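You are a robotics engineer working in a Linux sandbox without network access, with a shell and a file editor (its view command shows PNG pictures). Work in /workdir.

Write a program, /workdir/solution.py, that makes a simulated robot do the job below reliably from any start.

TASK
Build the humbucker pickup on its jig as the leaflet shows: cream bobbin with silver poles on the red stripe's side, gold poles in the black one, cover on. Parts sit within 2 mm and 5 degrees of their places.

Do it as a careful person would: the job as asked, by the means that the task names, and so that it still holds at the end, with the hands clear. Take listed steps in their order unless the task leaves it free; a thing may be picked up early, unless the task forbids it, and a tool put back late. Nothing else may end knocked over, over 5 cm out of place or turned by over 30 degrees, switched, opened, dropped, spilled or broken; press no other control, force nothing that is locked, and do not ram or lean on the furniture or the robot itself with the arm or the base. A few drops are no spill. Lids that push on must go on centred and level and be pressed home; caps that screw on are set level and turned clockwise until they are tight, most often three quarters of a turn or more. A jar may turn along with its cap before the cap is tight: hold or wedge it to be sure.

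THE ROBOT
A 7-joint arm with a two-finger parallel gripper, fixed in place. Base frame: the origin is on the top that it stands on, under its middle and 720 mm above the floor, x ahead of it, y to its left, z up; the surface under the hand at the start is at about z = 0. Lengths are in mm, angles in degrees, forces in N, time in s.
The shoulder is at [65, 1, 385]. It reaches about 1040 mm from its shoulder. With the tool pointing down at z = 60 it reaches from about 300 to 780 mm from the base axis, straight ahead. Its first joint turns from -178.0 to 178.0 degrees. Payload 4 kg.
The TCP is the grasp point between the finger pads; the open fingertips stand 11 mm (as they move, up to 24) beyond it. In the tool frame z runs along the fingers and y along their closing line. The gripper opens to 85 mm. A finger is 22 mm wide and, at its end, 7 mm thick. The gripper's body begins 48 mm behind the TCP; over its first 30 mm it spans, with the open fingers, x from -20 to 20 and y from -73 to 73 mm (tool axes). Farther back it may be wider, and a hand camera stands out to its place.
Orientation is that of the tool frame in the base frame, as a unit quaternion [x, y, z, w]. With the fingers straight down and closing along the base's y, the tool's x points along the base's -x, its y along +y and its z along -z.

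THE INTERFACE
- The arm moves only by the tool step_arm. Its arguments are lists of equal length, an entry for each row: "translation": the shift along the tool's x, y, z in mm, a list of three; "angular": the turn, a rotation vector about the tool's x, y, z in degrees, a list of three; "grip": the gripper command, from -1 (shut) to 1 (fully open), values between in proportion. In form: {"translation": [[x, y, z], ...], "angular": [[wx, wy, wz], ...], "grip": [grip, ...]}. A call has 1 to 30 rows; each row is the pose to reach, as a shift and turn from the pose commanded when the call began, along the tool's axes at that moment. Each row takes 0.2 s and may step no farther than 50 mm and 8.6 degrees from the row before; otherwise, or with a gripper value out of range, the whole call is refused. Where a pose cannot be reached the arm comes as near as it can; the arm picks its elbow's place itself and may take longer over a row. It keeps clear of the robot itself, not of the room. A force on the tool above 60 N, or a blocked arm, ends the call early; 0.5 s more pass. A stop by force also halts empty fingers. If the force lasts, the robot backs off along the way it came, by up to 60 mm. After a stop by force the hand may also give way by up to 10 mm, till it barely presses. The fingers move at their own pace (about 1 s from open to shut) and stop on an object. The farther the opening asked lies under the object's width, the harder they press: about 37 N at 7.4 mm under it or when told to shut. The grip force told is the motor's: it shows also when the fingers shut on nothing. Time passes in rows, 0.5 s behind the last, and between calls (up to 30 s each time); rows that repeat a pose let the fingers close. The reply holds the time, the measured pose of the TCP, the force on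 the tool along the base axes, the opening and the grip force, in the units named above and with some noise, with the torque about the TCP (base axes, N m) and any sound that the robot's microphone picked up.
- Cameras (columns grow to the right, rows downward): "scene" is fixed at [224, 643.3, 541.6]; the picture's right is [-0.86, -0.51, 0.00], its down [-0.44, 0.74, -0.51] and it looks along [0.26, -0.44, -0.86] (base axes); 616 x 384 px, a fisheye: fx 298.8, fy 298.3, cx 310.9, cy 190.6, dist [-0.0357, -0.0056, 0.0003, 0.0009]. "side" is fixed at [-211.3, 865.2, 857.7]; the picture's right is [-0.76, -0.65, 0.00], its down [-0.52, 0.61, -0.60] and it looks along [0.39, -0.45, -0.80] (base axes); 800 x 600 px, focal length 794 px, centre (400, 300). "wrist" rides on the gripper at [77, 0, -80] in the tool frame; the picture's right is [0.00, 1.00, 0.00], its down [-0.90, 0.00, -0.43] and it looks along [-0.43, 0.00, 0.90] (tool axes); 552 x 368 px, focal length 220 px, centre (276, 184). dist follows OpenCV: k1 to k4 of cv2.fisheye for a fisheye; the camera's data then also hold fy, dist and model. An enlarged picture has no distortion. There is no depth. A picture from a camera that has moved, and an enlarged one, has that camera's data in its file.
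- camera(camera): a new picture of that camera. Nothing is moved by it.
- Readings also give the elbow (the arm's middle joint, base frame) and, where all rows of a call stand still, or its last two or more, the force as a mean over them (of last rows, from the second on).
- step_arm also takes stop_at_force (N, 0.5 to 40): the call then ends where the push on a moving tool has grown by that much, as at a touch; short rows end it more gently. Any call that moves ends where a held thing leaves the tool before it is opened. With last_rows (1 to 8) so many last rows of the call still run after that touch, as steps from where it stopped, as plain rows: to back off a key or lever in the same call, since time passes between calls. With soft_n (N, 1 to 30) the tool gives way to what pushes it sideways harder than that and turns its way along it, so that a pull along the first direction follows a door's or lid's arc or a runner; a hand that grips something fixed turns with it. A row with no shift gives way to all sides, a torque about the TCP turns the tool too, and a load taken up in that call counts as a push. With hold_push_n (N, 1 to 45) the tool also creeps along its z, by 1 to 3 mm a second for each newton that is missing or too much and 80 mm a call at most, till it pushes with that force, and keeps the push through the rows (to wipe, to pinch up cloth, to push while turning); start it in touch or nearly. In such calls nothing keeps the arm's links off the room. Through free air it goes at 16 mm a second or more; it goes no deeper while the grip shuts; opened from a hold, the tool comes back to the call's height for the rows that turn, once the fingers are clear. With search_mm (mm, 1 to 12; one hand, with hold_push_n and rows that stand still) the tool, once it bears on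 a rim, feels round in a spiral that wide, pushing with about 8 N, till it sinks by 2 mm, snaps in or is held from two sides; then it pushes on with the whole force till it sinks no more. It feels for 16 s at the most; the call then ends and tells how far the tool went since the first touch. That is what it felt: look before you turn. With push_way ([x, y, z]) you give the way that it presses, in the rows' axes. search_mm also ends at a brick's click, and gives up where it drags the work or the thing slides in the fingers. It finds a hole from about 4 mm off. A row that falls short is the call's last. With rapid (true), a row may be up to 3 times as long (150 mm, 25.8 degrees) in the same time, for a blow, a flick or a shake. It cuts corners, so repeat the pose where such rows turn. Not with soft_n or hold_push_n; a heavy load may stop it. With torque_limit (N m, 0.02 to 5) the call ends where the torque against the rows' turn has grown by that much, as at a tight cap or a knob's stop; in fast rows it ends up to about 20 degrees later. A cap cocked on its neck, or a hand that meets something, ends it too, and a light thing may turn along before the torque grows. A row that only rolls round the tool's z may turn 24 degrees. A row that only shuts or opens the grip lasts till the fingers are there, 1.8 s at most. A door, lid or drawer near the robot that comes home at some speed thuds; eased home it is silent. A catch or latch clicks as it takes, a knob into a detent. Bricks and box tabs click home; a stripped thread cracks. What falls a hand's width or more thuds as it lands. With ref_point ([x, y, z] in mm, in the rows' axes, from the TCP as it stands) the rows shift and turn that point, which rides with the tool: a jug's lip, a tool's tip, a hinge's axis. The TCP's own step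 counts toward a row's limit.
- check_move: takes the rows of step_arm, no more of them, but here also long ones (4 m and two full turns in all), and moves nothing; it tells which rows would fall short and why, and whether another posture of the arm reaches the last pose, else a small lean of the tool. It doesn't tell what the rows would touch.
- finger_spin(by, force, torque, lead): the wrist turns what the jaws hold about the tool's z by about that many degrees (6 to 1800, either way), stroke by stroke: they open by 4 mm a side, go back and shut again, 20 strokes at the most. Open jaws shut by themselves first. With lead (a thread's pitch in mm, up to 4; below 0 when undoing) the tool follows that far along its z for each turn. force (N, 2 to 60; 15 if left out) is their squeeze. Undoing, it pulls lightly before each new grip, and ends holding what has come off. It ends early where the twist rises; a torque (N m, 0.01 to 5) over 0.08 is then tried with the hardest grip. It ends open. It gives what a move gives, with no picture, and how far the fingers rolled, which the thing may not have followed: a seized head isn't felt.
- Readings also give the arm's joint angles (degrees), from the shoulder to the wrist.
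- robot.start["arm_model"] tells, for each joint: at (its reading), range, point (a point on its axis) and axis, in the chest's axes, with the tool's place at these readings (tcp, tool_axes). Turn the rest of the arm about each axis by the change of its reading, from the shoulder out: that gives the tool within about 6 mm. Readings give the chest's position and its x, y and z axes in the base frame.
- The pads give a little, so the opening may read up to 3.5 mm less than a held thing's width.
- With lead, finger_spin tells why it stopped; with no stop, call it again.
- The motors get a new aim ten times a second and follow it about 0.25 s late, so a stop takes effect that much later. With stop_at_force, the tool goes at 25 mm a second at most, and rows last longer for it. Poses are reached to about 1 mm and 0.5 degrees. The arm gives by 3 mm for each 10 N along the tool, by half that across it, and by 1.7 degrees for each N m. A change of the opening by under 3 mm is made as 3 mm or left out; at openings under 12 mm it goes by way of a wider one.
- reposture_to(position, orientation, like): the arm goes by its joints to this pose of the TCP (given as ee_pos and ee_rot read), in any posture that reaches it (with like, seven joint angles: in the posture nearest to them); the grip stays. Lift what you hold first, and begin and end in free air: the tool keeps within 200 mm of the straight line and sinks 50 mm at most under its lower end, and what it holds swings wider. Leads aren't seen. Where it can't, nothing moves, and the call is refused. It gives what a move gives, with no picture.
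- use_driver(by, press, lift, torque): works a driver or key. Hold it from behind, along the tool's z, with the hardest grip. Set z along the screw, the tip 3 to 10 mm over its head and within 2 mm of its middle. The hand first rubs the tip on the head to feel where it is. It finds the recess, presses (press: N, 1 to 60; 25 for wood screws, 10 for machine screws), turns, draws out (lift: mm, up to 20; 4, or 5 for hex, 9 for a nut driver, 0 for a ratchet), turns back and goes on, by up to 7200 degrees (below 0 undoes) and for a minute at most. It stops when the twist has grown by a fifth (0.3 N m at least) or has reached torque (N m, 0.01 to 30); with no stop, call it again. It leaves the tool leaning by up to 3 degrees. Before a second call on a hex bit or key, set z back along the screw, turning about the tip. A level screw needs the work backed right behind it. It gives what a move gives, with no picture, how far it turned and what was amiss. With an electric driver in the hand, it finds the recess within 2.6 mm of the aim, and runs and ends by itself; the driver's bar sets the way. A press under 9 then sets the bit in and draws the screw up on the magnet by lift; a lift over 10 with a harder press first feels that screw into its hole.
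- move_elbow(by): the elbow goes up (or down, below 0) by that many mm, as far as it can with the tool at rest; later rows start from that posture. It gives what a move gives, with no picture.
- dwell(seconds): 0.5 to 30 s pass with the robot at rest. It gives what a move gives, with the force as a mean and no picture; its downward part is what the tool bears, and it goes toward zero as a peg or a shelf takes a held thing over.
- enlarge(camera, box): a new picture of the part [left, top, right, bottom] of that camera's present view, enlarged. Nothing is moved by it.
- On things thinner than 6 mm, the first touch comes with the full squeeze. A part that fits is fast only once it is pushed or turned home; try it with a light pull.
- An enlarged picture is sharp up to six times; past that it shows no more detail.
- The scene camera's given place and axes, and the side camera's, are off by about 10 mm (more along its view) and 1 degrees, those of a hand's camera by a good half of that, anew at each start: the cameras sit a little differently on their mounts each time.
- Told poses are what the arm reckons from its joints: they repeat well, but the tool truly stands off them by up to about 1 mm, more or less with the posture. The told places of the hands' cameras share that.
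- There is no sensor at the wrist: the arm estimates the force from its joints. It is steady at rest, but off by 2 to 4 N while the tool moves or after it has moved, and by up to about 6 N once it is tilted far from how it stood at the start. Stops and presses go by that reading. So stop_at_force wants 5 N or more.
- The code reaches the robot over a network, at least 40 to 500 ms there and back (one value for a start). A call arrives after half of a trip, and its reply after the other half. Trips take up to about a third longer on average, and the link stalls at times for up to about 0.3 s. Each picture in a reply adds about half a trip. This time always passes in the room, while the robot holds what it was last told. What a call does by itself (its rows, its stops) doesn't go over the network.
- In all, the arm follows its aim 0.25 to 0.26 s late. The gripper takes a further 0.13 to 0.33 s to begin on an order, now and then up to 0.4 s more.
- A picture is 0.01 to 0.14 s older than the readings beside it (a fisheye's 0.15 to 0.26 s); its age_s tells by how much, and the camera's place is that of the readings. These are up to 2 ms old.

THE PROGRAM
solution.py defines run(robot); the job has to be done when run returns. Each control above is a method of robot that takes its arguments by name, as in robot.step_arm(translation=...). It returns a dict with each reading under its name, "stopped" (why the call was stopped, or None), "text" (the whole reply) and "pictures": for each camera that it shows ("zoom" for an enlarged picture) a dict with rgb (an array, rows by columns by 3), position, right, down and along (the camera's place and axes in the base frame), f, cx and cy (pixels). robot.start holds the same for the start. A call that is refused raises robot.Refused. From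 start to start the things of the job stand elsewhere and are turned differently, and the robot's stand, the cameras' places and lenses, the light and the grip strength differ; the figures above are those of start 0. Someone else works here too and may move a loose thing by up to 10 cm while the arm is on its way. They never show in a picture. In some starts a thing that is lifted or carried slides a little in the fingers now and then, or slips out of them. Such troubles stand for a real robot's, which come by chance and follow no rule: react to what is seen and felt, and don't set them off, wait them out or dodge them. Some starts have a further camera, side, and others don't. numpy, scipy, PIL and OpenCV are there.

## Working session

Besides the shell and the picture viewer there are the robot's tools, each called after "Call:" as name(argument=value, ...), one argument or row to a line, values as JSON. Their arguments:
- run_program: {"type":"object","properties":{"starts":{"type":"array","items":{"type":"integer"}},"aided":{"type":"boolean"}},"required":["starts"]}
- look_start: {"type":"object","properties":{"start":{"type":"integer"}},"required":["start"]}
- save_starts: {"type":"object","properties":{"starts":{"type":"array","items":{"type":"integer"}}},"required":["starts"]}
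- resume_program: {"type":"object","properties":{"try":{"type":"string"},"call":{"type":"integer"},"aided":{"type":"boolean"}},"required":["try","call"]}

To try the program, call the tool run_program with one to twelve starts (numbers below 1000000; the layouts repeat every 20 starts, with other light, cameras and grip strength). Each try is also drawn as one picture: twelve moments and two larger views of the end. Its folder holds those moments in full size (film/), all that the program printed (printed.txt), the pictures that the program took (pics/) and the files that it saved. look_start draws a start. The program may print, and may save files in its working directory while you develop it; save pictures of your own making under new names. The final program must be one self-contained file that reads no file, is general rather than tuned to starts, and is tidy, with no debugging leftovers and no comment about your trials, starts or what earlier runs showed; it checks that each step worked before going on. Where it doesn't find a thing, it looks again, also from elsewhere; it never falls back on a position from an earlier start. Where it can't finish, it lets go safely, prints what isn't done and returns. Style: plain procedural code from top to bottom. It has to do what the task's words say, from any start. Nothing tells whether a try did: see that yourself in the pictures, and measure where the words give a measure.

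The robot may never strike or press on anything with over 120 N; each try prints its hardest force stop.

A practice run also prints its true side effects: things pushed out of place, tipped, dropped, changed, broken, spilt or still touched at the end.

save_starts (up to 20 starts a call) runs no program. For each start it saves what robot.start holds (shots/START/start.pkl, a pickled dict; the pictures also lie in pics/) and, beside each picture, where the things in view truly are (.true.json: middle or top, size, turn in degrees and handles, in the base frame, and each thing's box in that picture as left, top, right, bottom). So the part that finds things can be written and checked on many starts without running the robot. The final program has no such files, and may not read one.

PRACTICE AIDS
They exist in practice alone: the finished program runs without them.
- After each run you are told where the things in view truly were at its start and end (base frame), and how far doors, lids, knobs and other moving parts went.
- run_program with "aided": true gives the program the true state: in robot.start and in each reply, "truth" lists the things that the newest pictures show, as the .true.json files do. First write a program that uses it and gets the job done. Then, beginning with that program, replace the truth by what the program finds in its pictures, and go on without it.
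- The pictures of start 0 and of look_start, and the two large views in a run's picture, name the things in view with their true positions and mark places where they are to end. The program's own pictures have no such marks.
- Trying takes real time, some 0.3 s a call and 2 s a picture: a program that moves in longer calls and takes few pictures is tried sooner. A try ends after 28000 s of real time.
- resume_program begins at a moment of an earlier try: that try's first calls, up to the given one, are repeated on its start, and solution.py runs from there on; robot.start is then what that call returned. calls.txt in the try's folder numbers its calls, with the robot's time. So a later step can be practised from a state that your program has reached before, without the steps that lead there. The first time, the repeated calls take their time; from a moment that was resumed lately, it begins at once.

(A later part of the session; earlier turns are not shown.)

```bash
cd /workdir && sed -n 1,420p solution.py
```

```text
"""Builds the humbucker pickup on its jig: baseplate, bobbins, silver poles, gold poles, cover.

Lengths are in mm and angles in degrees. A pose is a 4 x 4 matrix in the base frame. A part's
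frame lies in the middle of its top face, with x along its length and z up out of that face.
Things are found by fitting their outlines to the edges in the hand camera's pictures.
"""
from collections import Counter, namedtuple
from contextlib import suppress
from functools import lru_cache
from heapq import heapify, heappop, heappush
from itertools import product
from types import SimpleNamespace

import cv2
import numpy as np
from numpy.linalg import inv, norm
from scipy.optimize import least_squares
from scipy.spatial.transform import Rotation

# ---------------------------------------------------------------- the kit

# Length, width and height by shape; "edgewise" is a bobbin that has come to lie on its side.
SIZE = {"plate": (89.0, 45.8, 3.1), "bobbin": (86.4, 21.0, 14.2), "edgewise": (86.4, 14.2, 21.0),
        "pole": (9.5, 9.5, 19.1), "cover": (91.0, 48.3, 16.0)}
HOLES_X = (-28.6, -9.55, 9.55, 28.6)
ROW_Y, PIN_X, EAR_X = 11.0, 38.85, 51.05
BOARD_TOP, RACK_TOP, RACK_FLOOR, JIG_BASE, JIG_TOP = 9.0, 18.0, 13.0, 20.2, 29.3
RACK_AT, JIG_AT, SLATS_AT = (-175, -52), (0, -10), ((135.2, -60), (194.8, -60))
RACK_HOLES = [(RACK_AT[0] + x, RACK_AT[1] + y) for x in (-54, -18, 18, 54) for y in (-21, 21)]
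LEAFLET_WIDTH, LEAFLET_HEIGHT, LEAFLET_LEAN = 420, 265, 20

# The leaflet's steps: name, shape, and the place of the top face in the jig's frame (stripe at -y).
Step = namedtuple("Step", "name shape place")
STEPS = [Step("baseplate", "plate", (0, 0, 32.4)),
         Step("cream bobbin", "bobbin", (0, -ROW_Y, 46.6)),
         Step("black bobbin", "bobbin", (0, ROW_Y, 46.6)),
         *(Step("silver pole", "pole", (x, -ROW_Y, 51.5)) for x in HOLES_X),
         *(Step("gold pole", "pole", (x, ROW_Y, 51.5)) for x in HOLES_X),
         Step("cover", "cover", (0, 0, 48.6))]

# ---------------------------------------------------------------- the robot

SHOULDER = np.array([60.0, 0.0, 385.0])
WRIST_TO_TCP = 310.0
CAMERA_AT = np.array([77.0, 0.0, -80.0])
FULL_OPENING = 85.0


class Trouble(Exception):
    """A step did not go as planned."""


# ---------------------------------------------------------------- poses

def shift(x=0.0, y=0.0, z=0.0):
    pose = np.eye(4)
    pose[:3, 3] = x, y, z
    return pose


def turn(x=0.0, y=0.0, z=0.0):
    """The pose that turns by this rotation vector."""
    pose = np.eye(4)
    pose[:3, :3] = cv2.Rodrigues(np.radians([x, y, z], dtype=float))[0]
    return pose


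def from_vector(vector):
    return shift(*vector[:3]) @ turn(*vector[3:6])


def to_vector(pose):
    return np.r_[pose[:3, 3], Rotation.from_matrix(pose[:3, :3]).as_rotvec(degrees=True)]


def apply(pose, points):
    return np.asarray(points, float) @ pose[:3, :3].T + pose[:3, 3]


def wrap(angle):
    return (angle + 180) % 360 - 180


def yaw_of(pose):
    return np.degrees(np.arctan2(pose[1, 0], pose[0, 0]))


def tilt_of(pose):
    """The angle between the pose's z axis and the vertical, either way up."""
    return np.degrees(np.arccos(min(1.0, abs(pose[2, 2]))))


def alike(pose, other, distance, angle):
    return norm(pose[:3, 3] - other[:3, 3]) < distance and norm(to_vector(inv(pose) @ other)[3:]) < angle


def middle_of(shape, pose):
    return apply(pose, (0, 0, -SIZE[shape][2] / 2))


def pointing_down(point, yaw):
    return shift(*point) @ turn(z=yaw) @ turn(x=180)


def align(source, target):
    """The least turn that takes one unit vector to another."""
    axis = np.cross(source, target)
    angle = np.degrees(np.arctan2(norm(axis), np.dot(source, target)))
    return turn(*(axis / max(norm(axis), 1e-9) * angle))


# ---------------------------------------------------------------- outlines
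# An outline has a row for each sample of an edge: its point and its direction.

def segment(start, end, count):
    start, end = np.array(start, float), np.array(end, float)
    along = (np.arange(count) + 0.5)[:, None] / count
    return np.c_[start + along * (end - start), np.tile((end - start) / norm(end - start), (count, 1))]


def arc(x, y, z, radius, count, first=0, last=360):
    angle = np.radians(first + (np.arange(count) + 0.5) / count * (last - first))
    cos, sin = np.cos(angle), np.sin(angle)
    return np.c_[x + radius * cos, y + radius * sin, np.full(count, z), -sin, cos, np.zeros(count)]


def rectangle(x, y, z, length, width, corner, spacing):
    a, b = length / 2, width / 2
    sides = [((corner - a, -b), (a - corner, -b)), ((a, corner - b), (a, b - corner)),
             ((a - corner, b), (corner - a, b)), ((-a, b - corner), (-a, corner - b))]
    return np.vstack([segment((x + p[0], y + p[1], z), (x + q[0], y + q[1], z),
                              max(3, int(norm(np.subtract(p, q)) / spacing))) for p, q in sides])


def stadium(z, radius):
    return np.vstack([segment((-32.7 * s, -radius * s, z), (32.7 * s, -radius * s, z), 16) for s in (1, -1)]
                     + [arc(32.7 * s, 0, z, radius, 12, -90 * s, 180 - 90 * s) for s in (1, -1)])


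def faces_eye(rim, eye):
    """How squarely the upright wall under each sample of an anticlockwise rim faces the eye."""
    return (eye[0] - rim[:, 0]) * rim[:, 4] - (eye[1] - rim[:, 1]) * rim[:, 3]


def silhouette(rim, depth, eye):
    """A block's outline against its background: where a wall is in view, it is the wall's foot."""
    rim = rim.copy()
    rim[faces_eye(rim, eye) > 0, 2] -= depth
    return rim


JIG_RIM = rectangle(0, 0, JIG_BASE - 0.3, 150, 90, 4, 5)
JIG_STRIPE = rectangle(0, -37.1, JIG_BASE, 91.0, 9.5, 1, 2.5)
JIG_PLATFORM = rectangle(0, 0, JIG_TOP, 115.5, 29.3, 2, 5)
BOARD_RIM = rectangle(0, 0, BOARD_TOP, 520, 200, 4, 12)
RACK_RIM = rectangle(*RACK_AT, RACK_TOP, 140.3, 75, 5, 6)
PLATE_RIM = np.vstack(
    [segment((-40 * s, -22.9 * s, 0), (40 * s, -22.9 * s, 0), 16) for s in (1, -1)]
    + [segment((44.5 * s, a * s, 0), (44.5 * s, (a + 12) * s, 0), 5) for s in (1, -1) for a in (-19, 7)]
    + [arc(EAR_X * s, 0, 0, 5.3, 10, -90 * s, 180 - 90 * s) for s in (1, -1)]
    + [segment((x, y, 0), (x - np.sign(y) * 5, y, 0), 3)
       for x, y in ((46, -5.3), (51, 5.3), (-51, -5.3), (-46, 5.3))])
PLATE_HOLES = np.vstack([arc(EAR_X * s, 0, 0, 2.3, 12) for s in (1, -1)])
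BOBBIN_HOLES = np.vstack([arc(x, 0, 0, 4.9, 16) for x in HOLES_X])
BOBBIN_FACE = np.vstack([stadium(0, 10.5), BOBBIN_HOLES] + [arc(PIN_X * s, 0, 0, 1.75, 8) for s in (1, -1)])
WINDING_FOOT = stadium(-12.6, 9.3)
FLANGES = np.vstack([stadium(z, 10.5) for z in (0, -2.2, -12, -14.2)])
WINDING_ENDS = np.vstack([segment((x, 0, -2.5), (x, 0, -11.7), 10) for x in (-42, 42)])
COVER_RIM = rectangle(0, 0, 0, 91, 48.3, 4, 3.5)
COVER_HOLES = np.vstack([arc(x, y, 0, 5.2, 12) for x in HOLES_X for y in (-ROW_Y, ROW_Y)])
POLE_RADIUS, POLE_FACE, CHAMFER = 4.75, 4.05, 0.75
POLE_RING = arc(0, 0, 0, 1, 24)
POLE_HOLE = arc(0, 0, -4.9, 4.9, 32)
POLE_TOP = np.vstack([arc(0, 0, 0, POLE_FACE, 32), arc(0, 0, -CHAMFER, POLE_RADIUS, 32)])


def pole_outline(eye):
    """The edges of a chamfered cylinder that can be seen from the eye."""
    length = SIZE["pole"][2]
    outward = POLE_RING[:, :3]
    edges = []
    for end, up in ((0.0, 1.0), (-length, -1.0)):
        axis = np.array([0, 0, up])
        bevel = (outward + axis) / np.sqrt(2)
        for radius, z, face in ((POLE_FACE, end, axis), (POLE_RADIUS, end - up * CHAMFER, outward)):
            points = outward * radius + [0, 0, z]
            seen = np.maximum(((eye - points) * bevel).sum(1), ((eye - points) * face).sum(1)) > 0
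            edges.append(np.c_[points, POLE_RING[:, 3:]][seen])
    spread = np.degrees(np.arccos(POLE_RADIUS / max(norm(eye[:2]), POLE_RADIUS)))
    return np.vstack(edges + [pole_lines(eye, (-spread, spread), 14)])


def pole_lines(eye, angles, count):
    """Lines along a pole's side, at these angles from where it faces the eye."""
    angles = np.arctan2(eye[1], eye[0]) + np.radians(np.repeat(angles, count))
    lines = np.zeros((len(angles), 6))
    lines[:, 0], lines[:, 1], lines[:, 5] = POLE_RADIUS * np.cos(angles), POLE_RADIUS * np.sin(angles), 1
    lines[:, 2] = np.resize(np.linspace(-1.7, 1.7 - SIZE["pole"][2], count), len(angles))
    return lines


def outline(shape, eye):
    """The edges to look for from this eye, both in the shape's own frame.

    A shape is a name, or a list of names with their poses."""
    if isinstance(shape, list):
        return np.vstack([transformed(pose, outline(piece, apply(inv(pose), eye))) for piece, pose in shape])
    if shape == "streaks":
        return pole_lines(eye, (-45, -22, 0, 22, 45), 8)
    if shape == "pole top":
        return POLE_TOP
    if shape == "pole foot":
        bearing = np.degrees(np.arctan2(eye[1], eye[0]))
        return arc(0, 0, 0.5 - SIZE["pole"][2], POLE_RADIUS - 0.15, 16, bearing - 55, bearing + 55)
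    if shape == "hole":
        return POLE_HOLE
    if shape == "pole":
        return pole_outline(eye)
    if shape == "bobbin":
        return np.vstack([BOBBIN_FACE, WINDING_FOOT[faces_eye(WINDING_FOOT, eye) > 0.18 * eye[2]]])
    if shape == "flanges":
        holes = [transformed(shift(z=z), BOBBIN_HOLES) for z, up in ((0, 1), (-14.2, -1))
                 if (eye[2] - z) * up > 0.17 * norm(eye)]
        return np.vstack([FLANGES[faces_eye(FLANGES, eye) > 0.3 * norm(eye)], WINDING_ENDS, *holes])
    if shape == "edgewise":
        return outline([("flanges", shift(0, 7.1, -10.5) @ turn(x=-90))], eye)
    if shape == "plate":
        return np.vstack([silhouette(PLATE_RIM, 2.8, eye), PLATE_HOLES])
    if shape == "cover":
        return np.vstack([silhouette(COVER_RIM, 15.7, eye), COVER_HOLES])
    if shape == "board":
        return np.vstack([BOARD_RIM, silhouette(RACK_RIM, RACK_TOP - BOARD_TOP, eye)])
    base = np.vstack([silhouette(JIG_RIM, JIG_BASE - BOARD_TOP - 0.5, eye), JIG_STRIPE])
    return np.vstack([base, JIG_PLATFORM]) if shape == "bare jig" else base


def transformed(pose, edges):
    return np.c_[apply(pose, edges[:, :3]), edges[:, 3:] @ pose[:3, :3].T]


# ---------------------------------------------------------------- pictures

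def make_view(picture, mount=np.eye(4), tool=None, opening=None):
    """A picture with its camera's pose; mount corrects the told pose, tool places the fingers."""
    told = shift(*picture["position"])
    axes = np.array([picture["right"], picture["down"], picture["along"]], float).T
    told[:3, :3] = Rotation.from_matrix(axes).as_matrix()
    rgb = np.asarray(picture["rgb"], np.float32)
    logs = np.log(cv2.GaussianBlur(rgb, (0, 0), 0.8) + 25)
    mixing = np.array([[0.33, 0.33, 0.33], [0.7, 0, -0.7], [-0.6, 1.2, -0.6]], np.float32)
    return SimpleNamespace(
        rgb=rgb, tones=logs @ mixing.T, told=told, pose=told @ mount, tool=tool, opening=opening,
        focal=np.array([picture["f"], picture.get("fy", picture["f"])]),
        centre=np.array([picture["cx"], picture["cy"]]) - 0.5,
        fisheye=picture["dist"] if picture.get("model") == "fisheye" else None)


def to_pixels(view, points):
    """Where points given in the camera's frame lie in the picture."""
    flat = points[..., :2] / np.maximum(points[..., 2:], 1.0)
    if view.fisheye is not None:
        radius = np.maximum(norm(flat, axis=-1, keepdims=True), 1e-9)
        angle = np.arctan(radius)
        flat = flat / radius * angle * np.polyval([*view.fisheye[::-1], 1], angle ** 2)
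    return view.centre + view.focal * flat


def sample(image, pixels, border=cv2.BORDER_REPLICATE):
    grid = np.clip(pixels, -1e4, 1e4).astype(np.float32).reshape(len(pixels), -1, 2)
    values = cv2.remap(image, grid, None, cv2.INTER_LINEAR, borderMode=border)
    return values.reshape(*pixels.shape[:-1], -1)


def tip_reach(opening):
    """How far the fingertips stand beyond the TCP."""
    return float(np.interp(opening, [10, 21, 46, 65, 85], [24.2, 24.0, 21.5, 17.7, 11.0]))


@lru_cache
def finger_boxes(opening):
    """The fingers and the gripper's body, as pairs of corners in the tool's frame."""
    tip, y = tip_reach(opening), opening / 2
    one = [((-11, y, tip - 38), (11, y + 7, tip)),
           ((-11, y + 7, tip - 38), (11, y + 13, tip - 13)),
           ((-14, y, tip - 62), (14, y + 30, tip - 36))]
    other = [((low[0], -high[1], low[2]), (high[0], -low[1], high[2])) for low, high in one]
    return np.array(one + other + [((-20, -52 - y / 2, -80), (20, 52 + y / 2, -42))], float)


def in_sight(view, points):
    """Which of these points (base frame) lie in the picture and are not hidden by the hand."""
    pixels = to_pixels(view, apply(inv(view.pose), points))
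    seen = ((pixels > 3) & (pixels < np.array(view.rgb.shape[1::-1]) - 4)).all(-1)
    if view.tool is not None:
        into = inv(view.tool)
        eye, boxes = apply(into, view.pose[:3, 3]), finger_boxes(view.opening)
        rays = apply(into, points)[..., None, :] - eye + 1e-9
        a, b = (boxes[:, 0] - 0.7 - eye) / rays, (boxes[:, 1] + 0.7 - eye) / rays
        seen &= (np.maximum(np.minimum(a, b).max(-1), 0) > np.minimum(np.maximum(a, b).min(-1), 1)).all(-1)
    return seen


def colour_at(view, points):
    """The median colour of those of the points that are in sight, or None."""
    points = points[in_sight(view, points)]
    if len(points) < 3:
        return None
    return np.median(sample(view.rgb, to_pixels(view, apply(inv(view.pose), points))), axis=0)


# ---------------------------------------------------------------- fitting an outline

def visible_edges(view, shape, pose, hidden=None):
    """The shape's edges that this view can show, in the shape's frame, and their share of all."""
    eye = apply(inv(pose), view.pose[:3, 3])
    edges = outline(shape, eye)
    rays = edges[:, :3] - eye
    endwise = np.abs((rays * edges[:, 3:]).sum(1)) / norm(rays, axis=1) > 0.97
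    points = apply(pose, edges[:, :3])
    keep = in_sight(view, points) & ~endwise
    if hidden is not None:
        keep &= ~hidden(view.pose[:3, 3], points)
    return edges[keep], keep.mean()


def edge_profiles(view, edges, offsets):
    """The picture's contrast across and along each edge (camera frame) at these offsets in pixels."""
    pixels = to_pixels(view, edges[:, :3])
    along = to_pixels(view, edges[:, :3] + 0.01 * edges[:, 3:]) - pixels
    along /= np.maximum(norm(along, axis=1, keepdims=True), 1e-9)
    across = along[:, ::-1] * [1, -1]
    grid = pixels[:, None] + offsets[:, None] * across[:, None]

    def tones(sideways, lengthways):
        return sample(view.tones, grid + (sideways * across + lengthways * along)[:, None])

    a, b, c, d = tones(0.8, 1), tones(0.8, -1), tones(-0.8, 1), tones(-0.8, -1)
    return pixels, across, norm(a + b - c - d, axis=2) / 2, 0.8 * norm(a + c - b - d, axis=2) / 2


def nearest_edges(view, edges, reach):
    """For each edge sample: the likeliest picture edge within reach, its normal and a weight."""
    span = max(1.5, reach * view.focal[0] / np.median(edges[:, 2]))
    offsets = np.linspace(-span, span, 2 * int(min(np.ceil(span * 1.5), 20)) + 1)
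    pixels, across, crosswise, lengthwise = edge_profiles(view, edges, offsets)
    contrast = np.maximum(crosswise - lengthwise, 0)
    before, here, after = contrast[:, :-2], contrast[:, 1:-1], contrast[:, 2:]
    merit = np.sqrt(here) * (here >= before) * (here >= after) * np.exp(-(offsets[1:-1] / span) ** 2)
    best = np.arange(len(edges)), merit.argmax(1)
    bend = np.minimum(before[best] - 2 * here[best] + after[best], -1e-6)
    fraction = np.clip((before[best] - after[best]) / (2 * bend), -0.5, 0.5)
    found = offsets[1:-1][best[1]] + fraction * (offsets[1] - offsets[0])
    weight = here[best] ** 2 / (here[best] ** 2 + 0.03 ** 2) * (merit[best] > 0)
    return pixels + found[:, None] * across, across, weight


def support(shape, pose, views, hidden=None):
    """How well the pictures bear out the outline, in all its directions: 0 for chance, 1 at best."""
    scores = []
    for view in views:
        edges, share = visible_edges(view, shape, pose, hidden)
        if share < (0.15 if shape == "jig" else 0.35):
            continue
        edges = transformed(inv(view.pose) @ pose, edges)
        slack = max(0.7, 0.25 * view.focal[0] / np.median(edges[:, 2]))
        _, across, *contrasts = edge_profiles(view, edges, np.array([-slack, 0, slack]))
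        crosswise, lengthwise = np.square(contrasts).mean(2)
        agreement = (crosswise - lengthwise) / (crosswise + lengthwise + 0.04 ** 2)
        parallel = np.abs(across @ across.T) > 0.8
        scores.append((agreement.mean() + (parallel @ agreement / np.maximum(parallel.sum(1), 1)).min()) / 2)
    return float(np.mean(scores)) if scores else 0.0


def fit(shape, guess, views, spread, reaches, frame=None, hidden=None):
    """The pose near this guess that lays the shape's outline on the pictures' edges, and its support.

    spread holds the expected shifts along and turns about the axes of frame (the guess's own);
    reaches tells, round by round, how far from the outline an edge is looked for."""
    frame = guess if frame is None else frame
    local = inv(frame) @ guess
    steps = np.diag(spread)[np.array(spread) > 0]
    change = np.zeros(len(steps))
    for reach in reaches:
        poses = np.array([frame @ from_vector(nudged @ steps) @ local
                          for nudged in [change, *(change + 0.01 * np.eye(len(steps)))]])
        errors, slopes, weights = [], [], []
        for view in views:
            edges, _ = visible_edges(view, shape, poses[0], hidden)
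            if len(edges) < 8:
                continue
            seen_at = inv(view.pose) @ poses
            targets, across, weight = nearest_edges(view, transformed(seen_at[0], edges), reach)
            points = edges[:, :3] @ seen_at[:, :3, :3].transpose(0, 2, 1) + seen_at[:, None, :3, 3]
            misses = ((to_pixels(view, points) - targets) * across).sum(2) * points[0, :, 2] / view.focal[0]
            errors.append(misses[0])
            slopes.append((misses[1:] - misses[0]).T / 0.01)
            weights.append(weight)
        if not errors:
            break
        errors, slopes, weights = np.concatenate(errors), np.vstack(slopes), np.concatenate(weights)
        step = np.zeros(len(steps))
        for width in (reach, 0.7 * reach, 0.5 * reach, 0.5 * reach):
            trust = weights / (1 + ((errors + slopes @ step) / width) ** 2) ** 2 / (0.3 + 0.5 * reach) ** 2
            step = -np.linalg.solve(slopes.T @ (trust[:, None] * slopes) + np.eye(len(steps)),
                                    slopes.T @ (trust * errors) + change)
        change = change + step
    pose = frame @ from_vector(change @ steps) @ local
    return pose, support(shape, pose, views, hidden)


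def best_fit(shape, guesses, views, spread, reaches, frame=None, hidden=None):
    """The fit from the first guess, unless another guess leads to a clearly better one."""
    best = fit(shape, guesses[0], views, spread, reaches, frame, hidden)
    to_beat = best[1] + 0.12
    for guess in guesses[1:]:
        if to_beat > 0.8:
            break
        other = fit(shape, guess, views, spread, reaches, frame, hidden)
        if other[1] > to_beat:
            best, to_beat = other, other[1]
```

Call:
run_program(
  starts=[1403,1405,1406,1409,1411,1412,1413,1415,1416,1417,1418,1420],
)

```text
start 1403: the program ran to its end; ended at 558 s after 389 calls; force stops 0; side effects: none; picture: runs/055_start1403/film.png
truly, at the start (base frame, mm): brass baseplate middle [80.0, 255.0, 25.0], turned -90.0 degrees; wound cream bobbin middle [165.0, 226.0, 16.0], turned 31.0 degrees; wound black bobbin middle [225.0, 487.0, 16.0], turned 93.0 degrees; silver pole piece middle [67.0, 649.0, 23.0], turned -90.0 degrees; silver pole piece middle [138.0, 645.0, 19.0], turned 169.0 degrees; silver pole piece middle [117.0, 515.0, 19.0], turned 119.0 degrees; silver pole piece middle [60.0, 408.0, 19.0], turned -40.0 degrees; gold pole piece middle [156.0, 529.0, 19.0], turned 75.0 degrees; gold pole piece middle [67.0, 613.0, 23.0], turned -90.0 degrees; gold pole piece middle [58.0, 499.0, 19.0], turned -61.0 degrees; gold pole piece middle [-16.0, 328.0, 10.0], turned -81.0 degrees; black pickup cover middle [195.0, 595.0, 17.0], turned -90.0 degrees; pickup jig middle [130.0, 420.0, 24.0], turned -90.0 degrees; pickup parts board middle [140.0, 420.0, 9.0], turned -90.0 degrees; pickup leaflet middle [376.0, 362.0, 133.0], turned -93.0 degrees
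truly, at the end (base frame, mm): brass baseplate middle [130.0, 420.0, 36.0], turned -90.0 degrees; wound cream bobbin middle [119.0, 420.0, 39.0], turned 90.0 degrees; wound black bobbin middle [141.0, 420.0, 39.0], turned 90.0 degrees; silver pole piece middle [119.0, 410.0, 42.0], turned -89.0 degrees; silver pole piece middle [119.0, 448.0, 42.0], turned -109.0 degrees; silver pole piece middle [119.0, 391.0, 42.0], turned 117.0 degrees; silver pole piece middle [119.0, 429.0, 42.0], turned -49.0 degrees; gold pole piece middle [141.0, 410.0, 42.0], turned 72.0 degrees; gold pole piece middle [141.0, 429.0, 42.0], turned -105.0 degrees; gold pole piece middle [140.0, 391.0, 42.0], turned -75.0 degrees; gold pole piece middle [141.0, 448.0, 42.0], turned -18.0 degrees; black pickup cover middle [130.0, 420.0, 41.0], turned -90.0 degrees; pickup jig middle [130.0, 420.0, 24.0], turned -90.0 degrees; pickup parts board middle [140.0, 420.0, 9.0], turned -90.0 degrees; pickup leaflet middle [376.0, 362.0, 133.0], turned -93.0 degrees; blue flannel middle [280.0, -1.0, 17.0], its own corners [[250.0, 72.0, 1.0], [206.0, -28.0, 2.0], [303.0, -97.0, 7.0], [354.0, 79.0, 3.0]], 30% lying open
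The pickup is built.

start 1405: the program ran to its end; ended at 746 s after 459 calls; force stops 0; side effects: none; picture: runs/055_start1405/film.png
truly, at the start (base frame, mm): brass baseplate middle [130.0, 305.0, 25.0], turned -90.0 degrees; wound cream bobbin middle [206.0, 245.0, 16.0], turned -98.0 degrees; wound black bobbin middle [303.0, 353.0, 11.0], turned -86.0 degrees; silver pole piece middle [22.0, 703.0, 10.0], turned -174.0 degrees; silver pole piece middle [241.0, 722.0, 19.0], turned -139.0 degrees; silver pole piece middle [186.0, 603.0, 19.0], turned -26.0 degrees; silver pole piece middle [114.0, 427.0, 19.0], turned -41.0 degrees; gold pole piece middle [199.0, 687.0, 19.0], turned 35.0 degrees; gold pole piece middle [64.0, 667.0, 5.0], turned 87.0 degrees; gold pole piece middle [65.0, 595.0, 5.0], turned 91.0 degrees; gold pole piece middle [94.0, 491.0, 19.0], turned 43.0 degrees; black pickup cover middle [271.0, 610.0, 17.0], turned -84.0 degrees; pickup jig middle [180.0, 470.0, 24.0], turned -90.0 degrees; pickup parts board middle [190.0, 470.0, 9.0], turned -90.0 degrees; pickup leaflet middle [450.0, 491.0, 133.0], turned -92.0 degrees
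truly, at the end (base frame, mm): brass baseplate middle [180.0, 470.0, 36.0], turned -90.0 degrees; wound cream bobbin middle [169.0, 470.0, 39.0], turned -90.0 degrees; wound black bobbin middle [190.0, 470.0, 39.0], turned -90.0 degrees; silver pole piece middle [168.0, 441.0, 42.0], turned 162.0 degrees; silver pole piece middle [169.0, 498.0, 42.0], turned -131.0 degrees; silver pole piece middle [169.0, 479.0, 42.0], turned -22.0 degrees; silver pole piece middle [169.0, 460.0, 42.0], turned -48.0 degrees; gold pole piece middle [191.0, 498.0, 42.0], turned 131.0 degrees; gold pole piece middle [190.0, 442.0, 42.0], turned 100.0 degrees; gold pole piece middle [191.0, 460.0, 42.0], turned 46.0 degrees; gold pole piece middle [191.0, 479.0, 42.0], turned 26.0 degrees; black pickup cover middle [180.0, 470.0, 41.0], turned -90.0 degrees; pickup jig middle [180.0, 470.0, 24.0], turned -90.0 degrees; pickup parts board middle [190.0, 470.0, 9.0], turned -90.0 degrees; pickup leaflet middle [450.0, 491.0, 133.0], turned -92.0 degrees
The pickup is built.

start 1406: the program ran to its end; ended at 852 s after 526 calls; force stops 0; side effects: none; picture: runs/055_start1406/film.png
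truly, at the start (base frame, mm): brass baseplate middle [305.0, -130.0, 25.0], turned 180.0 degrees; wound cream bobbin middle [305.0, -195.0, 16.0], turned 180.0 degrees; wound black bobbin middle [308.0, -275.0, 16.0], turned -33.0 degrees; silver pole piece middle [699.0, -117.0, 23.0], turned 180.0 degrees; silver pole piece middle [704.0, -241.0, 19.0], turned 41.0 degrees; silver pole piece middle [524.0, -96.0, 19.0], turned 83.0 degrees; silver pole piece middle [576.0, -185.0, 19.0], turned -67.0 degrees; gold pole piece middle [725.0, -269.0, 19.0], turned -90.0 degrees; gold pole piece middle [640.0, -96.0, 19.0], turned 49.0 degrees; gold pole piece middle [405.0, -99.0, 19.0], turned -76.0 degrees; gold pole piece middle [556.0, -109.0, 19.0], turned -14.0 degrees; black pickup cover middle [616.0, -295.0, 16.0], turned -171.0 degrees; pickup jig middle [470.0, -180.0, 24.0], turned 180.0 degrees; pickup parts board middle [470.0, -190.0, 9.0], turned 180.0 degrees; pickup leaflet middle [470.0, -440.0, 133.0], turned 180.0 degrees
truly, at the end (base frame, mm): brass baseplate middle [469.0, -180.0, 36.0], turned 180.0 degrees; wound cream bobbin middle [469.0, -169.0, 39.0], turned 180.0 degrees; wound black bobbin middle [469.0, -191.0, 39.0], turned 0.0 degrees; silver pole piece middle [440.0, -169.0, 42.0], turned 44.0 degrees; silver pole piece middle [497.0, -169.0, 42.0], turned 117.0 degrees; silver pole piece middle [459.0, -169.0, 42.0], turned 77.0 degrees; silver pole piece middle [478.0, -169.0, 42.0], turned -139.0 degrees; gold pole piece middle [459.0, -191.0, 42.0], turned -91.0 degrees; gold pole piece middle [440.0, -191.0, 42.0], turned 39.0 degrees; gold pole piece middle [497.0, -191.0, 42.0], turned 16.0 degrees; gold pole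 piece middle [478.0, -191.0, 42.0], turned -19.0 degrees; black pickup cover middle [468.0, -180.0, 41.0], turned 180.0 degrees; pickup jig middle [470.0, -180.0, 24.0], turned 180.0 degrees; pickup parts board middle [470.0, -190.0, 9.0], turned 180.0 degrees; pickup leaflet middle [470.0, -440.0, 133.0], turned 180.0 degrees
Trying again: the black bobbin is not in the fingers.
Trying again: the silver pole is not where it was seen.
Trying again: a move was stopped: stopped in row 20: the held thing left the tool; the commanded pose is now the measured one.
Trying again: the fingers met something on their way to the silver pole.
The pickup is built.

start 1409: the program ran to its end; ended at 623 s after 399 calls; force stops 0; side effects: none; picture: runs/055_start1409/film.png
truly, at the start (base frame, mm): brass baseplate middle [180.0, 255.0, 25.0], turned -90.0 degrees; wound cream bobbin middle [249.0, 215.0, 16.0], turned 95.0 degrees; wound black bobbin middle [349.0, 197.0, 13.0], turned 103.0 degrees; silver pole piece middle [120.0, 638.0, 10.0], turned 119.0 degrees; silver pole piece middle [209.0, 613.0, 23.0], turned -90.0 degrees; silver pole piece middle [114.0, 265.0, 10.0], turned -151.0 degrees; silver pole piece middle [91.0, 349.0, 10.0], turned -127.0 degrees; gold pole piece middle [236.0, 611.0, 19.0], turned 140.0 degrees; gold pole piece middle [277.0, 559.0, 19.0], turned 74.0 degrees; gold pole piece middle [121.0, 341.0, 10.0], turned 45.0 degrees; gold pole piece middle [119.0, 304.0, 10.0], turned 173.0 degrees; black pickup cover middle [319.0, 644.0, 17.0], turned 33.0 degrees; pickup jig middle [230.0, 420.0, 24.0], turned -90.0 degrees; pickup parts board middle [240.0, 420.0, 9.0], turned -90.0 degrees
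truly, at the end (base frame, mm): brass baseplate middle [230.0, 420.0, 36.0], turned -90.0 degrees; wound cream bobbin middle [219.0, 420.0, 39.0], turned 90.0 degrees; wound black bobbin middle [240.0, 419.0, 39.0], turned 90.0 degrees; silver pole piece middle [219.0, 391.0, 42.0], turned 119.0 degrees; silver pole piece middle [219.0, 429.0, 42.0], turned -89.0 degrees; silver pole piece middle [219.0, 448.0, 42.0], turned -95.0 degrees; silver pole piece middle [219.0, 410.0, 42.0], turned -130.0 degrees; gold pole piece middle [241.0, 448.0, 42.0], turned -140.0 degrees; gold pole piece middle [241.0, 429.0, 42.0], turned 165.0 degrees; gold pole piece middle [241.0, 391.0, 42.0], turned 45.0 degrees; gold pole piece middle [241.0, 410.0, 42.0], turned 168.0 degrees; black pickup cover middle [230.0, 420.0, 41.0], turned 90.0 degrees; pickup jig middle [230.0, 420.0, 24.0], turned -90.0 degrees; pickup parts board middle [240.0, 420.0, 9.0], turned -90.0 degrees; pickup leaflet middle [488.0, 368.0, 133.0], turned -91.0 degrees
The pickup is built.

start 1411: the program ran to its end; ended at 529 s after 352 calls; force stops 0; side effects: none; picture: runs/055_start1411/film.png
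truly, at the start (base frame, mm): brass baseplate middle [180.0, 255.0, 25.0], turned -90.0 degrees; wound cream bobbin middle [258.0, 279.0, 16.0], turned -80.0 degrees; wound black bobbin middle [305.0, 255.0, 16.0], turned -90.0 degrees; silver pole piece middle [110.0, 659.0, 10.0], turned -44.0 degrees; silver pole piece middle [241.0, 611.0, 19.0], turned -169.0 degrees; silver pole piece middle [155.0, 393.0, 19.0], turned -58.0 degrees; silver pole piece middle [159.0, 483.0, 19.0], turned 91.0 degrees; gold pole piece middle [130.0, 624.0, 10.0], turned 51.0 degrees; gold pole piece middle [320.0, 690.0, 10.0], turned -157.0 degrees; gold pole piece middle [106.0, 276.0, 10.0], turned -122.0 degrees; gold pole piece middle [209.0, 541.0, 23.0], turned -90.0 degrees; black pickup cover middle [290.0, 564.0, 17.0], turned 82.0 degrees; pickup jig middle [230.0, 420.0, 24.0], turned -90.0 degrees; pickup parts board middle [240.0, 420.0, 9.0], turned -90.0 degrees; pickup leaflet middle [488.0, 339.0, 133.0], turned -94.0 degrees
truly, at the end (base frame, mm): brass baseplate middle [230.0, 420.0, 36.0], turned -90.0 degrees; wound cream bobbin middle [219.0, 419.0, 39.0], turned -90.0 degrees; wound black bobbin middle [241.0, 419.0, 39.0], turned -91.0 degrees; silver pole piece middle [219.0, 429.0, 42.0], turned -55.0 degrees; silver pole piece middle [219.0, 391.0, 42.0], turned -161.0 degrees; silver pole piece middle [219.0, 448.0, 42.0], turned 35.0 degrees; silver pole piece middle [219.0, 410.0, 42.0], turned 75.0 degrees; gold pole piece middle [241.0, 448.0, 42.0], turned 136.0 degrees; gold pole piece middle [240.0, 391.0, 42.0], turned -131.0 degrees; gold pole piece middle [241.0, 429.0, 42.0], turned -134.0 degrees; gold pole piece middle [241.0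, 410.0, 42.0], turned -106.0 degrees; black pickup cover middle [230.0, 420.0, 41.0], turned 90.0 degrees; pickup jig middle [230.0, 420.0, 24.0], turned -90.0 degrees; pickup parts board middle [240.0, 420.0, 9.0], turned -90.0 degrees; pickup leaflet middle [488.0, 339.0, 133.0], turned -94.0 degrees
The pickup is built.

start 1412: the program ran to its end; ended at 687 s after 391 calls; force stops 0; side effects: none; picture: runs/055_start1412/film.png
truly, at the start (base frame, mm): brass baseplate middle [272.0, 159.0, 25.0], turned -135.0 degrees; wound cream bobbin middle [318.0, 113.0, 16.0], turned -135.0 degrees; wound black bobbin middle [339.0, 41.0, 16.0], turned -105.0 degrees; silver pole piece middle [542.0, 447.0, 23.0], turned -135.0 degrees; silver pole piece middle [547.0, 325.0, 19.0], turned -159.0 degrees; silver pole piece middle [256.0, 297.0, 10.0], turned 60.0 degrees; silver pole piece middle [366.0, 282.0, 19.0], turned -92.0 degrees; gold pole piece middle [686.0, 310.0, 5.0], turned -141.0 degrees; gold pole piece middle [516.0, 422.0, 23.0], turned -135.0 degrees; gold pole piece middle [271.0, 241.0, 10.0], turned -20.0 degrees; gold pole piece middle [413.0, 371.0, 10.0], turned -129.0 degrees; black pickup cover middle [584.0, 263.0, 17.0], turned -155.0 degrees; pickup leaflet middle [589.0, 26.0, 133.0], turned -131.0 degrees; pickup jig middle [424.0, 240.0, 24.0], turned -135.0 degrees; pickup parts board middle [431.0, 233.0, 9.0], turned -135.0 degrees
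truly, at the end (base frame, mm): brass baseplate middle [424.0, 240.0, 36.0], turned -135.0 degrees; wound cream bobbin middle [416.0, 248.0, 39.0], turned -135.0 degrees; wound black bobbin middle [431.0, 233.0, 39.0], turned -135.0 degrees; silver pole piece middle [396.0, 228.0, 42.0], turned -151.0 degrees; silver pole piece middle [437.0, 268.0, 42.0], turned -55.0 degrees; silver pole piece middle [409.0, 241.0, 42.0], turned 44.0 degrees; silver pole piece middle [423.0, 255.0, 42.0], turned -89.0 degrees; gold pole piece middle [411.0, 213.0, 42.0], turned 30.0 degrees; gold pole piece middle [438.0, 240.0, 42.0], turned -150.0 degrees; gold pole piece middle [452.0, 253.0, 42.0], turned 64.0 degrees; gold pole piece middle [425.0, 226.0, 42.0], turned -154.0 degrees; black pickup cover middle [424.0, 241.0, 41.0], turned -135.0 degrees; pickup jig middle [424.0, 241.0, 24.0], turned -135.0 degrees; pickup parts board middle [431.0, 233.0, 9.0], turned -135.0 degrees; pickup leaflet middle [589.0, 26.0, 133.0], turned -131.0 degrees; blue flannel middle [233.0, -163.0, 17.0], its own corners [[264.0, -91.0, 1.0], [161.0, -131.0, 2.0], [181.0, -247.0, 7.0], [342.0, -159.0, 3.0]], 30% lying open
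The pickup is built.

start 1413: the program ran to its end; ended at 606 s after 373 calls; force stops 0; side effects: none; picture: runs/055_start1413/film.png
truly, at the start (base frame, mm): brass baseplate middle [645.0, -120.0, 25.0], turned 0.0 degrees; wound cream bobbin middle [707.0, -3.0, 16.0], turned -31.0 degrees; wound black bobbin middle [601.0, 27.0, 16.0], turned -172.0 degrees; silver pole piece middle [257.0, -229.0, 10.0], turned 11.0 degrees; silver pole piece middle [274.0, -54.0, 19.0], turned 23.0 degrees; silver pole piece middle [323.0, -91.0, 23.0], turned 0.0 degrees; silver pole piece middle [631.0, -184.0, 10.0], turned -92.0 degrees; gold pole piece middle [251.0, -91.0, 23.0], turned 0.0 degrees; gold pole piece middle [224.0, 2.0, 19.0], turned -145.0 degrees; gold pole piece middle [392.0, -145.0, 19.0], turned -63.0 degrees; gold pole piece middle [473.0, -137.0, 19.0], turned 177.0 degrees; black pickup cover middle [305.0, -5.0, 17.0], turned 0.0 degrees
truly, at the end (base frame, mm): brass baseplate middle [480.0, -70.0, 36.0], turned 0.0 degrees; wound cream bobbin middle [479.0, -81.0, 39.0], turned 0.0 degrees; wound black bobbin middle [479.0, -59.0, 39.0], turned 180.0 degrees; silver pole piece middle [508.0, -81.0, 42.0], turned 49.0 degrees; silver pole piece middle [470.0, -81.0, 42.0], turned 9.0 degrees; silver pole piece middle [489.0, -81.0, 42.0], turned 15.0 degrees; silver pole piece middle [451.0, -81.0, 42.0], turned 15.0 degrees; gold pole piece middle [489.0, -59.0, 42.0], turned 15.0 degrees; gold pole piece middle [470.0, -59.0, 42.0], turned -165.0 degrees; gold pole piece middle [508.0, -59.0, 42.0], turned -44.0 degrees; gold pole piece middle [451.0, -59.0, 42.0], turned -73.0 degrees; black pickup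 cover middle [479.0, -71.0, 41.0], turned 0.0 degrees; pickup jig middle [480.0, -70.0, 24.0], turned 0.0 degrees; pickup parts board middle [480.0, -60.0, 9.0], turned 0.0 degrees; pickup leaflet middle [548.0, 168.0, 133.0], turned 0.0 degrees
Trying again: the black bobbin is not where it was seen.
The pickup is built.

start 1415: the program ran to its end; ended at 667 s after 429 calls; force stops 0; side effects: none; picture: runs/055_start1415/film.png
truly, at the start (base frame, mm): brass baseplate middle [18.0, -272.0, 25.0], turned 135.0 degrees; wound cream bobbin middle [-127.0, -288.0, 16.0], turned 19.0 degrees; wound black bobbin middle [-76.0, -332.0, 16.0], turned -152.0 degrees; silver pole piece middle [340.0, -490.0, 10.0], turned -90.0 degrees; silver pole piece middle [312.0, -498.0, 9.0], turned -113.0 degrees; silver pole piece middle [122.0, -327.0, 19.0], turned 55.0 degrees; silver pole piece middle [20.0, -338.0, 19.0], turned -103.0 degrees; gold pole piece middle [276.0, -571.0, 23.0], turned 135.0 degrees; gold pole piece middle [244.0, -668.0, 5.0], turned 45.0 degrees; gold pole piece middle [150.0, -247.0, 10.0], turned -10.0 degrees; gold pole piece middle [131.0, -295.0, 10.0], turned 156.0 degrees; black pickup cover middle [76.0, -540.0, 17.0], turned -66.0 degrees; pickup leaflet middle [-100.0, -602.0, 133.0], turned 139.0 degrees; pickup jig middle [99.0, -424.0, 24.0], turned 135.0 degrees; pickup parts board middle [92.0, -431.0, 9.0], turned 135.0 degrees
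truly, at the end (base frame, mm): brass baseplate middle [99.0, -424.0, 36.0], turned 135.0 degrees; wound cream bobbin middle [107.0, -416.0, 39.0], turned 135.0 degrees; wound black bobbin middle [91.0, -432.0, 39.0], turned -45.0 degrees; silver pole piece middle [113.0, -423.0, 42.0], turned -107.0 degrees; silver pole piece middle [86.0, -396.0, 42.0], turned -151.0 degrees; silver pole piece middle [100.0, -409.0, 42.0], turned 65.0 degrees; silver pole piece middle [127.0, -436.0, 42.0], turned 19.0 degrees; gold pole piece middle [84.0, -425.0, 42.0], turned 120.0 degrees; gold pole piece middle [70.0, -411.0, 42.0], turned 30.0 degrees; gold pole piece middle [111.0, -452.0, 42.0], turned 88.0 degrees; gold pole piece middle [97.0, -438.0, 42.0], turned 145.0 degrees; black pickup cover middle [99.0, -424.0, 41.0], turned -45.0 degrees; pickup jig middle [99.0, -424.0, 24.0], turned 135.0 degrees; pickup parts board middle [92.0, -431.0, 9.0], turned 135.0 degrees; pickup leaflet middle [-100.0, -602.0, 133.0], turned 139.0 degrees
The pickup is built.

start 1416: the program ran to its end; ended at 632 s after 355 calls; force stops 0; side effects: none; picture: runs/055_start1416/film.png
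truly, at the start (base frame, mm): brass baseplate middle [130.0, 305.0, 25.0], turned -90.0 degrees; wound cream bobbin middle [198.0, 336.0, 16.0], turned -113.0 degrees; wound black bobbin middle [277.0, 468.0, 16.0], turned -60.0 degrees; silver pole piece middle [22.0, 706.0, 10.0], turned -16.0 degrees; silver pole piece middle [201.0, 578.0, 19.0], turned 96.0 degrees; silver pole piece middle [98.0, 404.0, 19.0], turned -74.0 degrees; silver pole piece middle [84.0, 618.0, 10.0], turned 104.0 degrees; gold pole piece middle [190.0, 656.0, 19.0], turned 46.0 degrees; gold pole piece middle [117.0, 663.0, 23.0], turned -90.0 degrees; gold pole piece middle [73.0, 577.0, 10.0], turned 147.0 degrees; gold pole piece middle [91.0, 442.0, 19.0], turned 83.0 degrees; black pickup cover middle [275.0, 625.0, 17.0], turned 43.0 degrees; pickup jig middle [180.0, 470.0, 24.0], turned -90.0 degrees; pickup parts board middle [190.0, 470.0, 9.0], turned -90.0 degrees
truly, at the end (base frame, mm): brass baseplate middle [180.0, 470.0, 36.0], turned -90.0 degrees; wound cream bobbin middle [169.0, 470.0, 39.0], turned -90.0 degrees; wound black bobbin middle [191.0, 470.0, 39.0], turned -90.0 degrees; silver pole piece middle [169.0, 480.0, 42.0], turned -34.0 degrees; silver pole piece middle [169.0, 499.0, 42.0], turned -164.0 degrees; silver pole piece middle [170.0, 461.0, 42.0], turned -77.0 degrees; silver pole piece middle [169.0, 442.0, 42.0], turned 107.0 degrees; gold pole piece middle [191.0, 461.0, 42.0], turned 43.0 degrees; gold pole piece middle [191.0, 499.0, 42.0], turned -164.0 degrees; gold pole piece middle [191.0, 480.0, 42.0], turned 76.0 degrees; gold pole piece middle [192.0, 442.0, 42.0], turned 78.0 degrees; black pickup cover middle [180.0,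 470.0, 41.0], turned 90.0 degrees; pickup jig middle [180.0, 470.0, 24.0], turned -90.0 degrees; pickup parts board middle [190.0, 470.0, 9.0], turned -90.0 degrees; pickup leaflet middle [456.0, 446.0, 133.0], turned -89.0 degrees
The pickup is built.

start 1417: the simulator could not run this start; take another

start 1418: the program ran to its end; ended at 588 s after 383 calls; force stops 0; side effects: none; picture: runs/055_start1418/film.png
truly, at the start (base frame, mm): brass baseplate middle [180.0, 305.0, 25.0], turned -90.0 degrees; wound cream bobbin middle [305.0, 230.0, 16.0], turned -155.0 degrees; wound black bobbin middle [318.0, 320.0, 16.0], turned -3.0 degrees; silver pole piece middle [167.0, 699.0, 23.0], turned -90.0 degrees; silver pole piece middle [244.0, 620.0, 19.0], turned -90.0 degrees; silver pole piece middle [152.0, 430.0, 19.0], turned 60.0 degrees; silver pole piece middle [114.0, 355.0, 10.0], turned 34.0 degrees; gold pole piece middle [209.0, 699.0, 23.0], turned -90.0 degrees; gold pole piece middle [259.0, 591.0, 19.0], turned -128.0 degrees; gold pole piece middle [68.0, 386.0, 10.0], turned -177.0 degrees; gold pole piece middle [129.0, 479.0, 5.0], turned -89.0 degrees; black pickup cover middle [330.0, 585.0, 17.0], turned 2.0 degrees; pickup leaflet middle [490.0, 455.0, 133.0], turned -90.0 degrees; pickup jig middle [230.0, 470.0, 24.0], turned -90.0 degrees; pickup parts board middle [240.0, 470.0, 9.0], turned -90.0 degrees
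truly, at the end (base frame, mm): brass baseplate middle [230.0, 470.0, 36.0], turned -90.0 degrees; wound cream bobbin middle [219.0, 471.0, 39.0], turned -90.0 degrees; wound black bobbin middle [240.0, 470.0, 39.0], turned 90.0 degrees; silver pole piece middle [219.0, 442.0, 42.0], turned -105.0 degrees; silver pole piece middle [219.0, 461.0, 42.0], turned -15.0 degrees; silver pole piece middle [219.0, 499.0, 42.0], turned 149.0 degrees; silver pole piece middle [219.0, 480.0, 42.0], turned 12.0 degrees; gold pole piece middle [241.0, 499.0, 42.0], turned 0.0 degrees; gold pole piece middle [241.0, 480.0, 42.0], turned -140.0 degrees; gold pole piece middle [240.0, 461.0, 42.0], turned 164.0 degrees; gold pole piece middle [240.0, 441.0, 42.0], turned 106.0 degrees; black pickup cover middle [230.0, 471.0, 41.0], turned 90.0 degrees; pickup jig middle [230.0, 470.0, 24.0], turned -90.0 degrees; pickup parts board middle [240.0, 470.0, 9.0], turned -90.0 degrees; pickup leaflet middle [490.0, 455.0, 133.0], turned -90.0 degrees
The pickup is built.

start 1420: the program ran to its end; ended at 555 s after 387 calls; force stops 0; side effects: none; picture: runs/055_start1420/film.png
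truly, at the start (base frame, mm): brass baseplate middle [130.0, 305.0, 25.0], turned -90.0 degrees; wound cream bobbin middle [195.0, 305.0, 16.0], turned -90.0 degrees; wound black bobbin middle [270.0, 266.0, 16.0], turned 102.0 degrees; silver pole piece middle [117.0, 699.0, 23.0], turned -90.0 degrees; silver pole piece middle [193.0, 579.0, 19.0], turned 45.0 degrees; silver pole piece middle [100.0, 534.0, 19.0], turned 59.0 degrees; silver pole piece middle [85.0, 611.0, 10.0], turned 101.0 degrees; gold pole piece middle [194.0, 609.0, 19.0], turned 103.0 degrees; gold pole piece middle [220.0, 618.0, 19.0], turned 8.0 degrees; gold pole piece middle [73.0, 370.0, 10.0], turned -168.0 degrees; gold pole piece middle [78.0, 322.0, 10.0], turned 28.0 degrees; black pickup cover middle [241.0, 692.0, 17.0], turned -132.0 degrees; pickup jig middle [180.0, 470.0, 24.0], turned -90.0 degrees; pickup parts board middle [190.0, 470.0, 9.0], turned -90.0 degrees
truly, at the end (base frame, mm): brass baseplate middle [180.0, 470.0, 36.0], turned -90.0 degrees; wound cream bobbin middle [169.0, 469.0, 39.0], turned -90.0 degrees; wound black bobbin middle [191.0, 470.0, 39.0], turned 90.0 degrees; silver pole piece middle [169.0, 498.0, 42.0], turned -1.0 degrees; silver pole piece middle [169.0, 440.0, 42.0], turned -15.0 degrees; silver pole piece middle [169.0, 479.0, 42.0], turned 45.0 degrees; silver pole piece middle [169.0, 460.0, 42.0], turned -89.0 degrees; gold pole piece middle [191.0, 441.0, 42.0], turned 23.0 degrees; gold pole piece middle [191.0, 460.0, 42.0], turned 21.0 degrees; gold pole piece middle [191.0, 479.0, 42.0], turned 111.0 degrees; gold pole piece middle [191.0, 498.0, 42.0], turned 113.0 degrees; black pickup cover middle [180.0, 470.0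, 41.0], turned -90.0 degrees; pickup jig middle [180.0, 470.0, 24.0], turned -90.0 degrees; pickup parts board middle [190.0, 470.0, 9.0], turned -90.0 degrees; pickup leaflet middle [450.0, 399.0, 133.0], turned -80.0 degrees
Trying again: the silver pole does not sit well in the fingers.
The pickup is built.
```

```bash
cd /workdir && cat t20.py && python t20.py 055; ls runs/055_start1406 | head -30; cat runs/055_start1406/printed.txt
```

```text
# end offsets against the jig alone, from the pictures of a clean run
import sys,glob,json,numpy as np,cv2
import lib as L
from PIL import Image
from types import SimpleNamespace as NS
from numpy.linalg import inv,norm
np.set_printoptions(precision=1,suppress=True,linewidth=200,floatmode='fixed')
_o=L.outline
L.outline=lambda s,e: L.arc(0,0,0,4.05,32) if s=='ring' else _o(s,e)
def view(f,mount=np.eye(4)):
    j=json.load(open(f[:-4]+'.json')); j=j.get('camera',j) if isinstance(j.get('camera'),dict) else j
    v=L.make_view(dict(j,rgb=np.array(Image.open(f).convert('RGB'))),mount,opening=85.0); v.tool=v.told@inv(L.NOMINAL_MOUNT); return v
JIG={0:(180,470,-90),1:(389,290,45),2:(99,-424,135),3:(130,420,-90),4:(424,240,-135),5:(180,470,-90),6:(470,-180,180),7:(230,470,-90),8:(460,134,-135),9:(230,420,-90),10:(420,-180,180),11:(230,420,-90),12:(424,240,-135),13:(480,-70,0),14:(205,-389,135),15:(99,-424,135),16:(180,470,-90),17:(480,-70,0),18:(230,470,-90),19:(134,-389,135)}
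for r in sorted(g for p in sys.argv[1:] for g in glob.glob(f'runs/{p}*')):
    fs=sorted(glob.glob(r+'/pics/*_zoom.png')); x,y,a=JIG[int(r.split('start')[1])%20]
    cell=NS(mount=np.eye(4),jig=L.shift(x,y)@L.turn(z=a))
    try: L.calibrate(cell,[view(f) for f in fs[:7]])
    except L.Trouble as e: print(r,'no calibration',e); continue
    vs=[view(f,cell.mount) for f in fs[-2:]]
    built=[NS(shape='cover',pose=cell.jig@L.shift(z=48.6)),NS(shape='plate',pose=cell.jig@L.shift(z=32.4))]
    jig,q=L.fit('jig',cell.jig,vs,(1,1,1.5,.7,.7,.5),(2,1.5,1,.7,.5),hidden=L.hidden_by(built))
    cov,qc=L.fit('cover',jig@L.shift(z=48.6),vs,(1.5,1.5,1,1,1,1),(2,1.5,1,.7,.5))
    o=L.to_vector(inv(jig)@cov)
    P=np.array([(inv(jig)@L.fit('ring',jig@L.shift(x+o[0]/2,y+o[1]/2,51.5),vs,(.7,.7,.4,0,0,0),(1.2,1,.7,.5,.4))[0])[:2,3]-(x,y) for y in(-11,11) for x in L.HOLES_X])
    print(r[5:],f'q{q:.2f} {qc:.2f} cover',o[:2],f'{norm(o[:2]):.1f} yaw {o[5]:.1f} poles mean',P[:4].mean(0),P[4:].mean(0),f'worst {norm(P,axis=1).max():.1f}')
055_start1403 q0.90 0.74 cover [ 0.2 -0.3] 0.4 yaw 0.1 poles mean [ 0.8 -0.2] [ 0.7 -0.2] worst 1.0
055_start1405 q0.94 0.81 cover [0.3 0.3] 0.4 yaw 0.1 poles mean [0.4 0.0] [ 0.1 -0.1] worst 0.6
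055_start1406 q0.96 0.74 cover [1.7 0.3] 1.8 yaw -0.1 poles mean [1.3 0.2] [1.4 0.1] worst 1.5
055_start1409 q0.84 0.73 cover [-0.9  0.6] 1.0 yaw 0.3 poles mean [-0.3  0.4] [-0.2  0.4] worst 0.7
055_start1411 q0.93 0.73 cover [ 0.0 -0.1] 0.1 yaw 0.4 poles mean [0.3 0.0] [ 0.5 -0.3] worst 0.9
055_start1412 q0.94 0.78 cover [-0.6 -0.3] 0.6 yaw -0.0 poles mean [-0.1  0.1] [-0.0 -0.5] worst 0.9
055_start1413 q0.85 0.75 cover [-0.8 -0.4] 0.9 yaw -0.2 poles mean [-0.4  0.4] [-0.4 -0.2] worst 0.7
055_start1415 q0.96 0.78 cover [ 0.2 -0.0] 0.2 yaw -0.1 poles mean [0.1 0.0] [0.6 0.3] worst 0.7
055_start1416 q0.94 0.77 cover [ 0.4 -0.4] 0.5 yaw 0.1 poles mean [-0.1  0.3] [-0.1  0.2] worst 0.6
055_start1418 q0.93 0.75 cover [-1.1  0.3] 1.1 yaw 0.3 poles mean [-0.9  0.1] [-0.5 -0.3] worst 1.2
055_start1420 q0.92 0.70 cover [0.6 0.6] 0.9 yaw 0.1 poles mean [0.8 0.0] [ 0.7 -0.2] worst 1.0
calls.txt
film
film.png
pics
printed.txt
solution.py
Trying again: the black bobbin is not in the fingers.
Trying again: the silver pole is not where it was seen.
Trying again: a move was stopped: stopped in row 20: the held thing left the tool; the commanded pose is now the measured one.
Trying again: the fingers met something on their way to the silver pole.
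The pickup is built.
```

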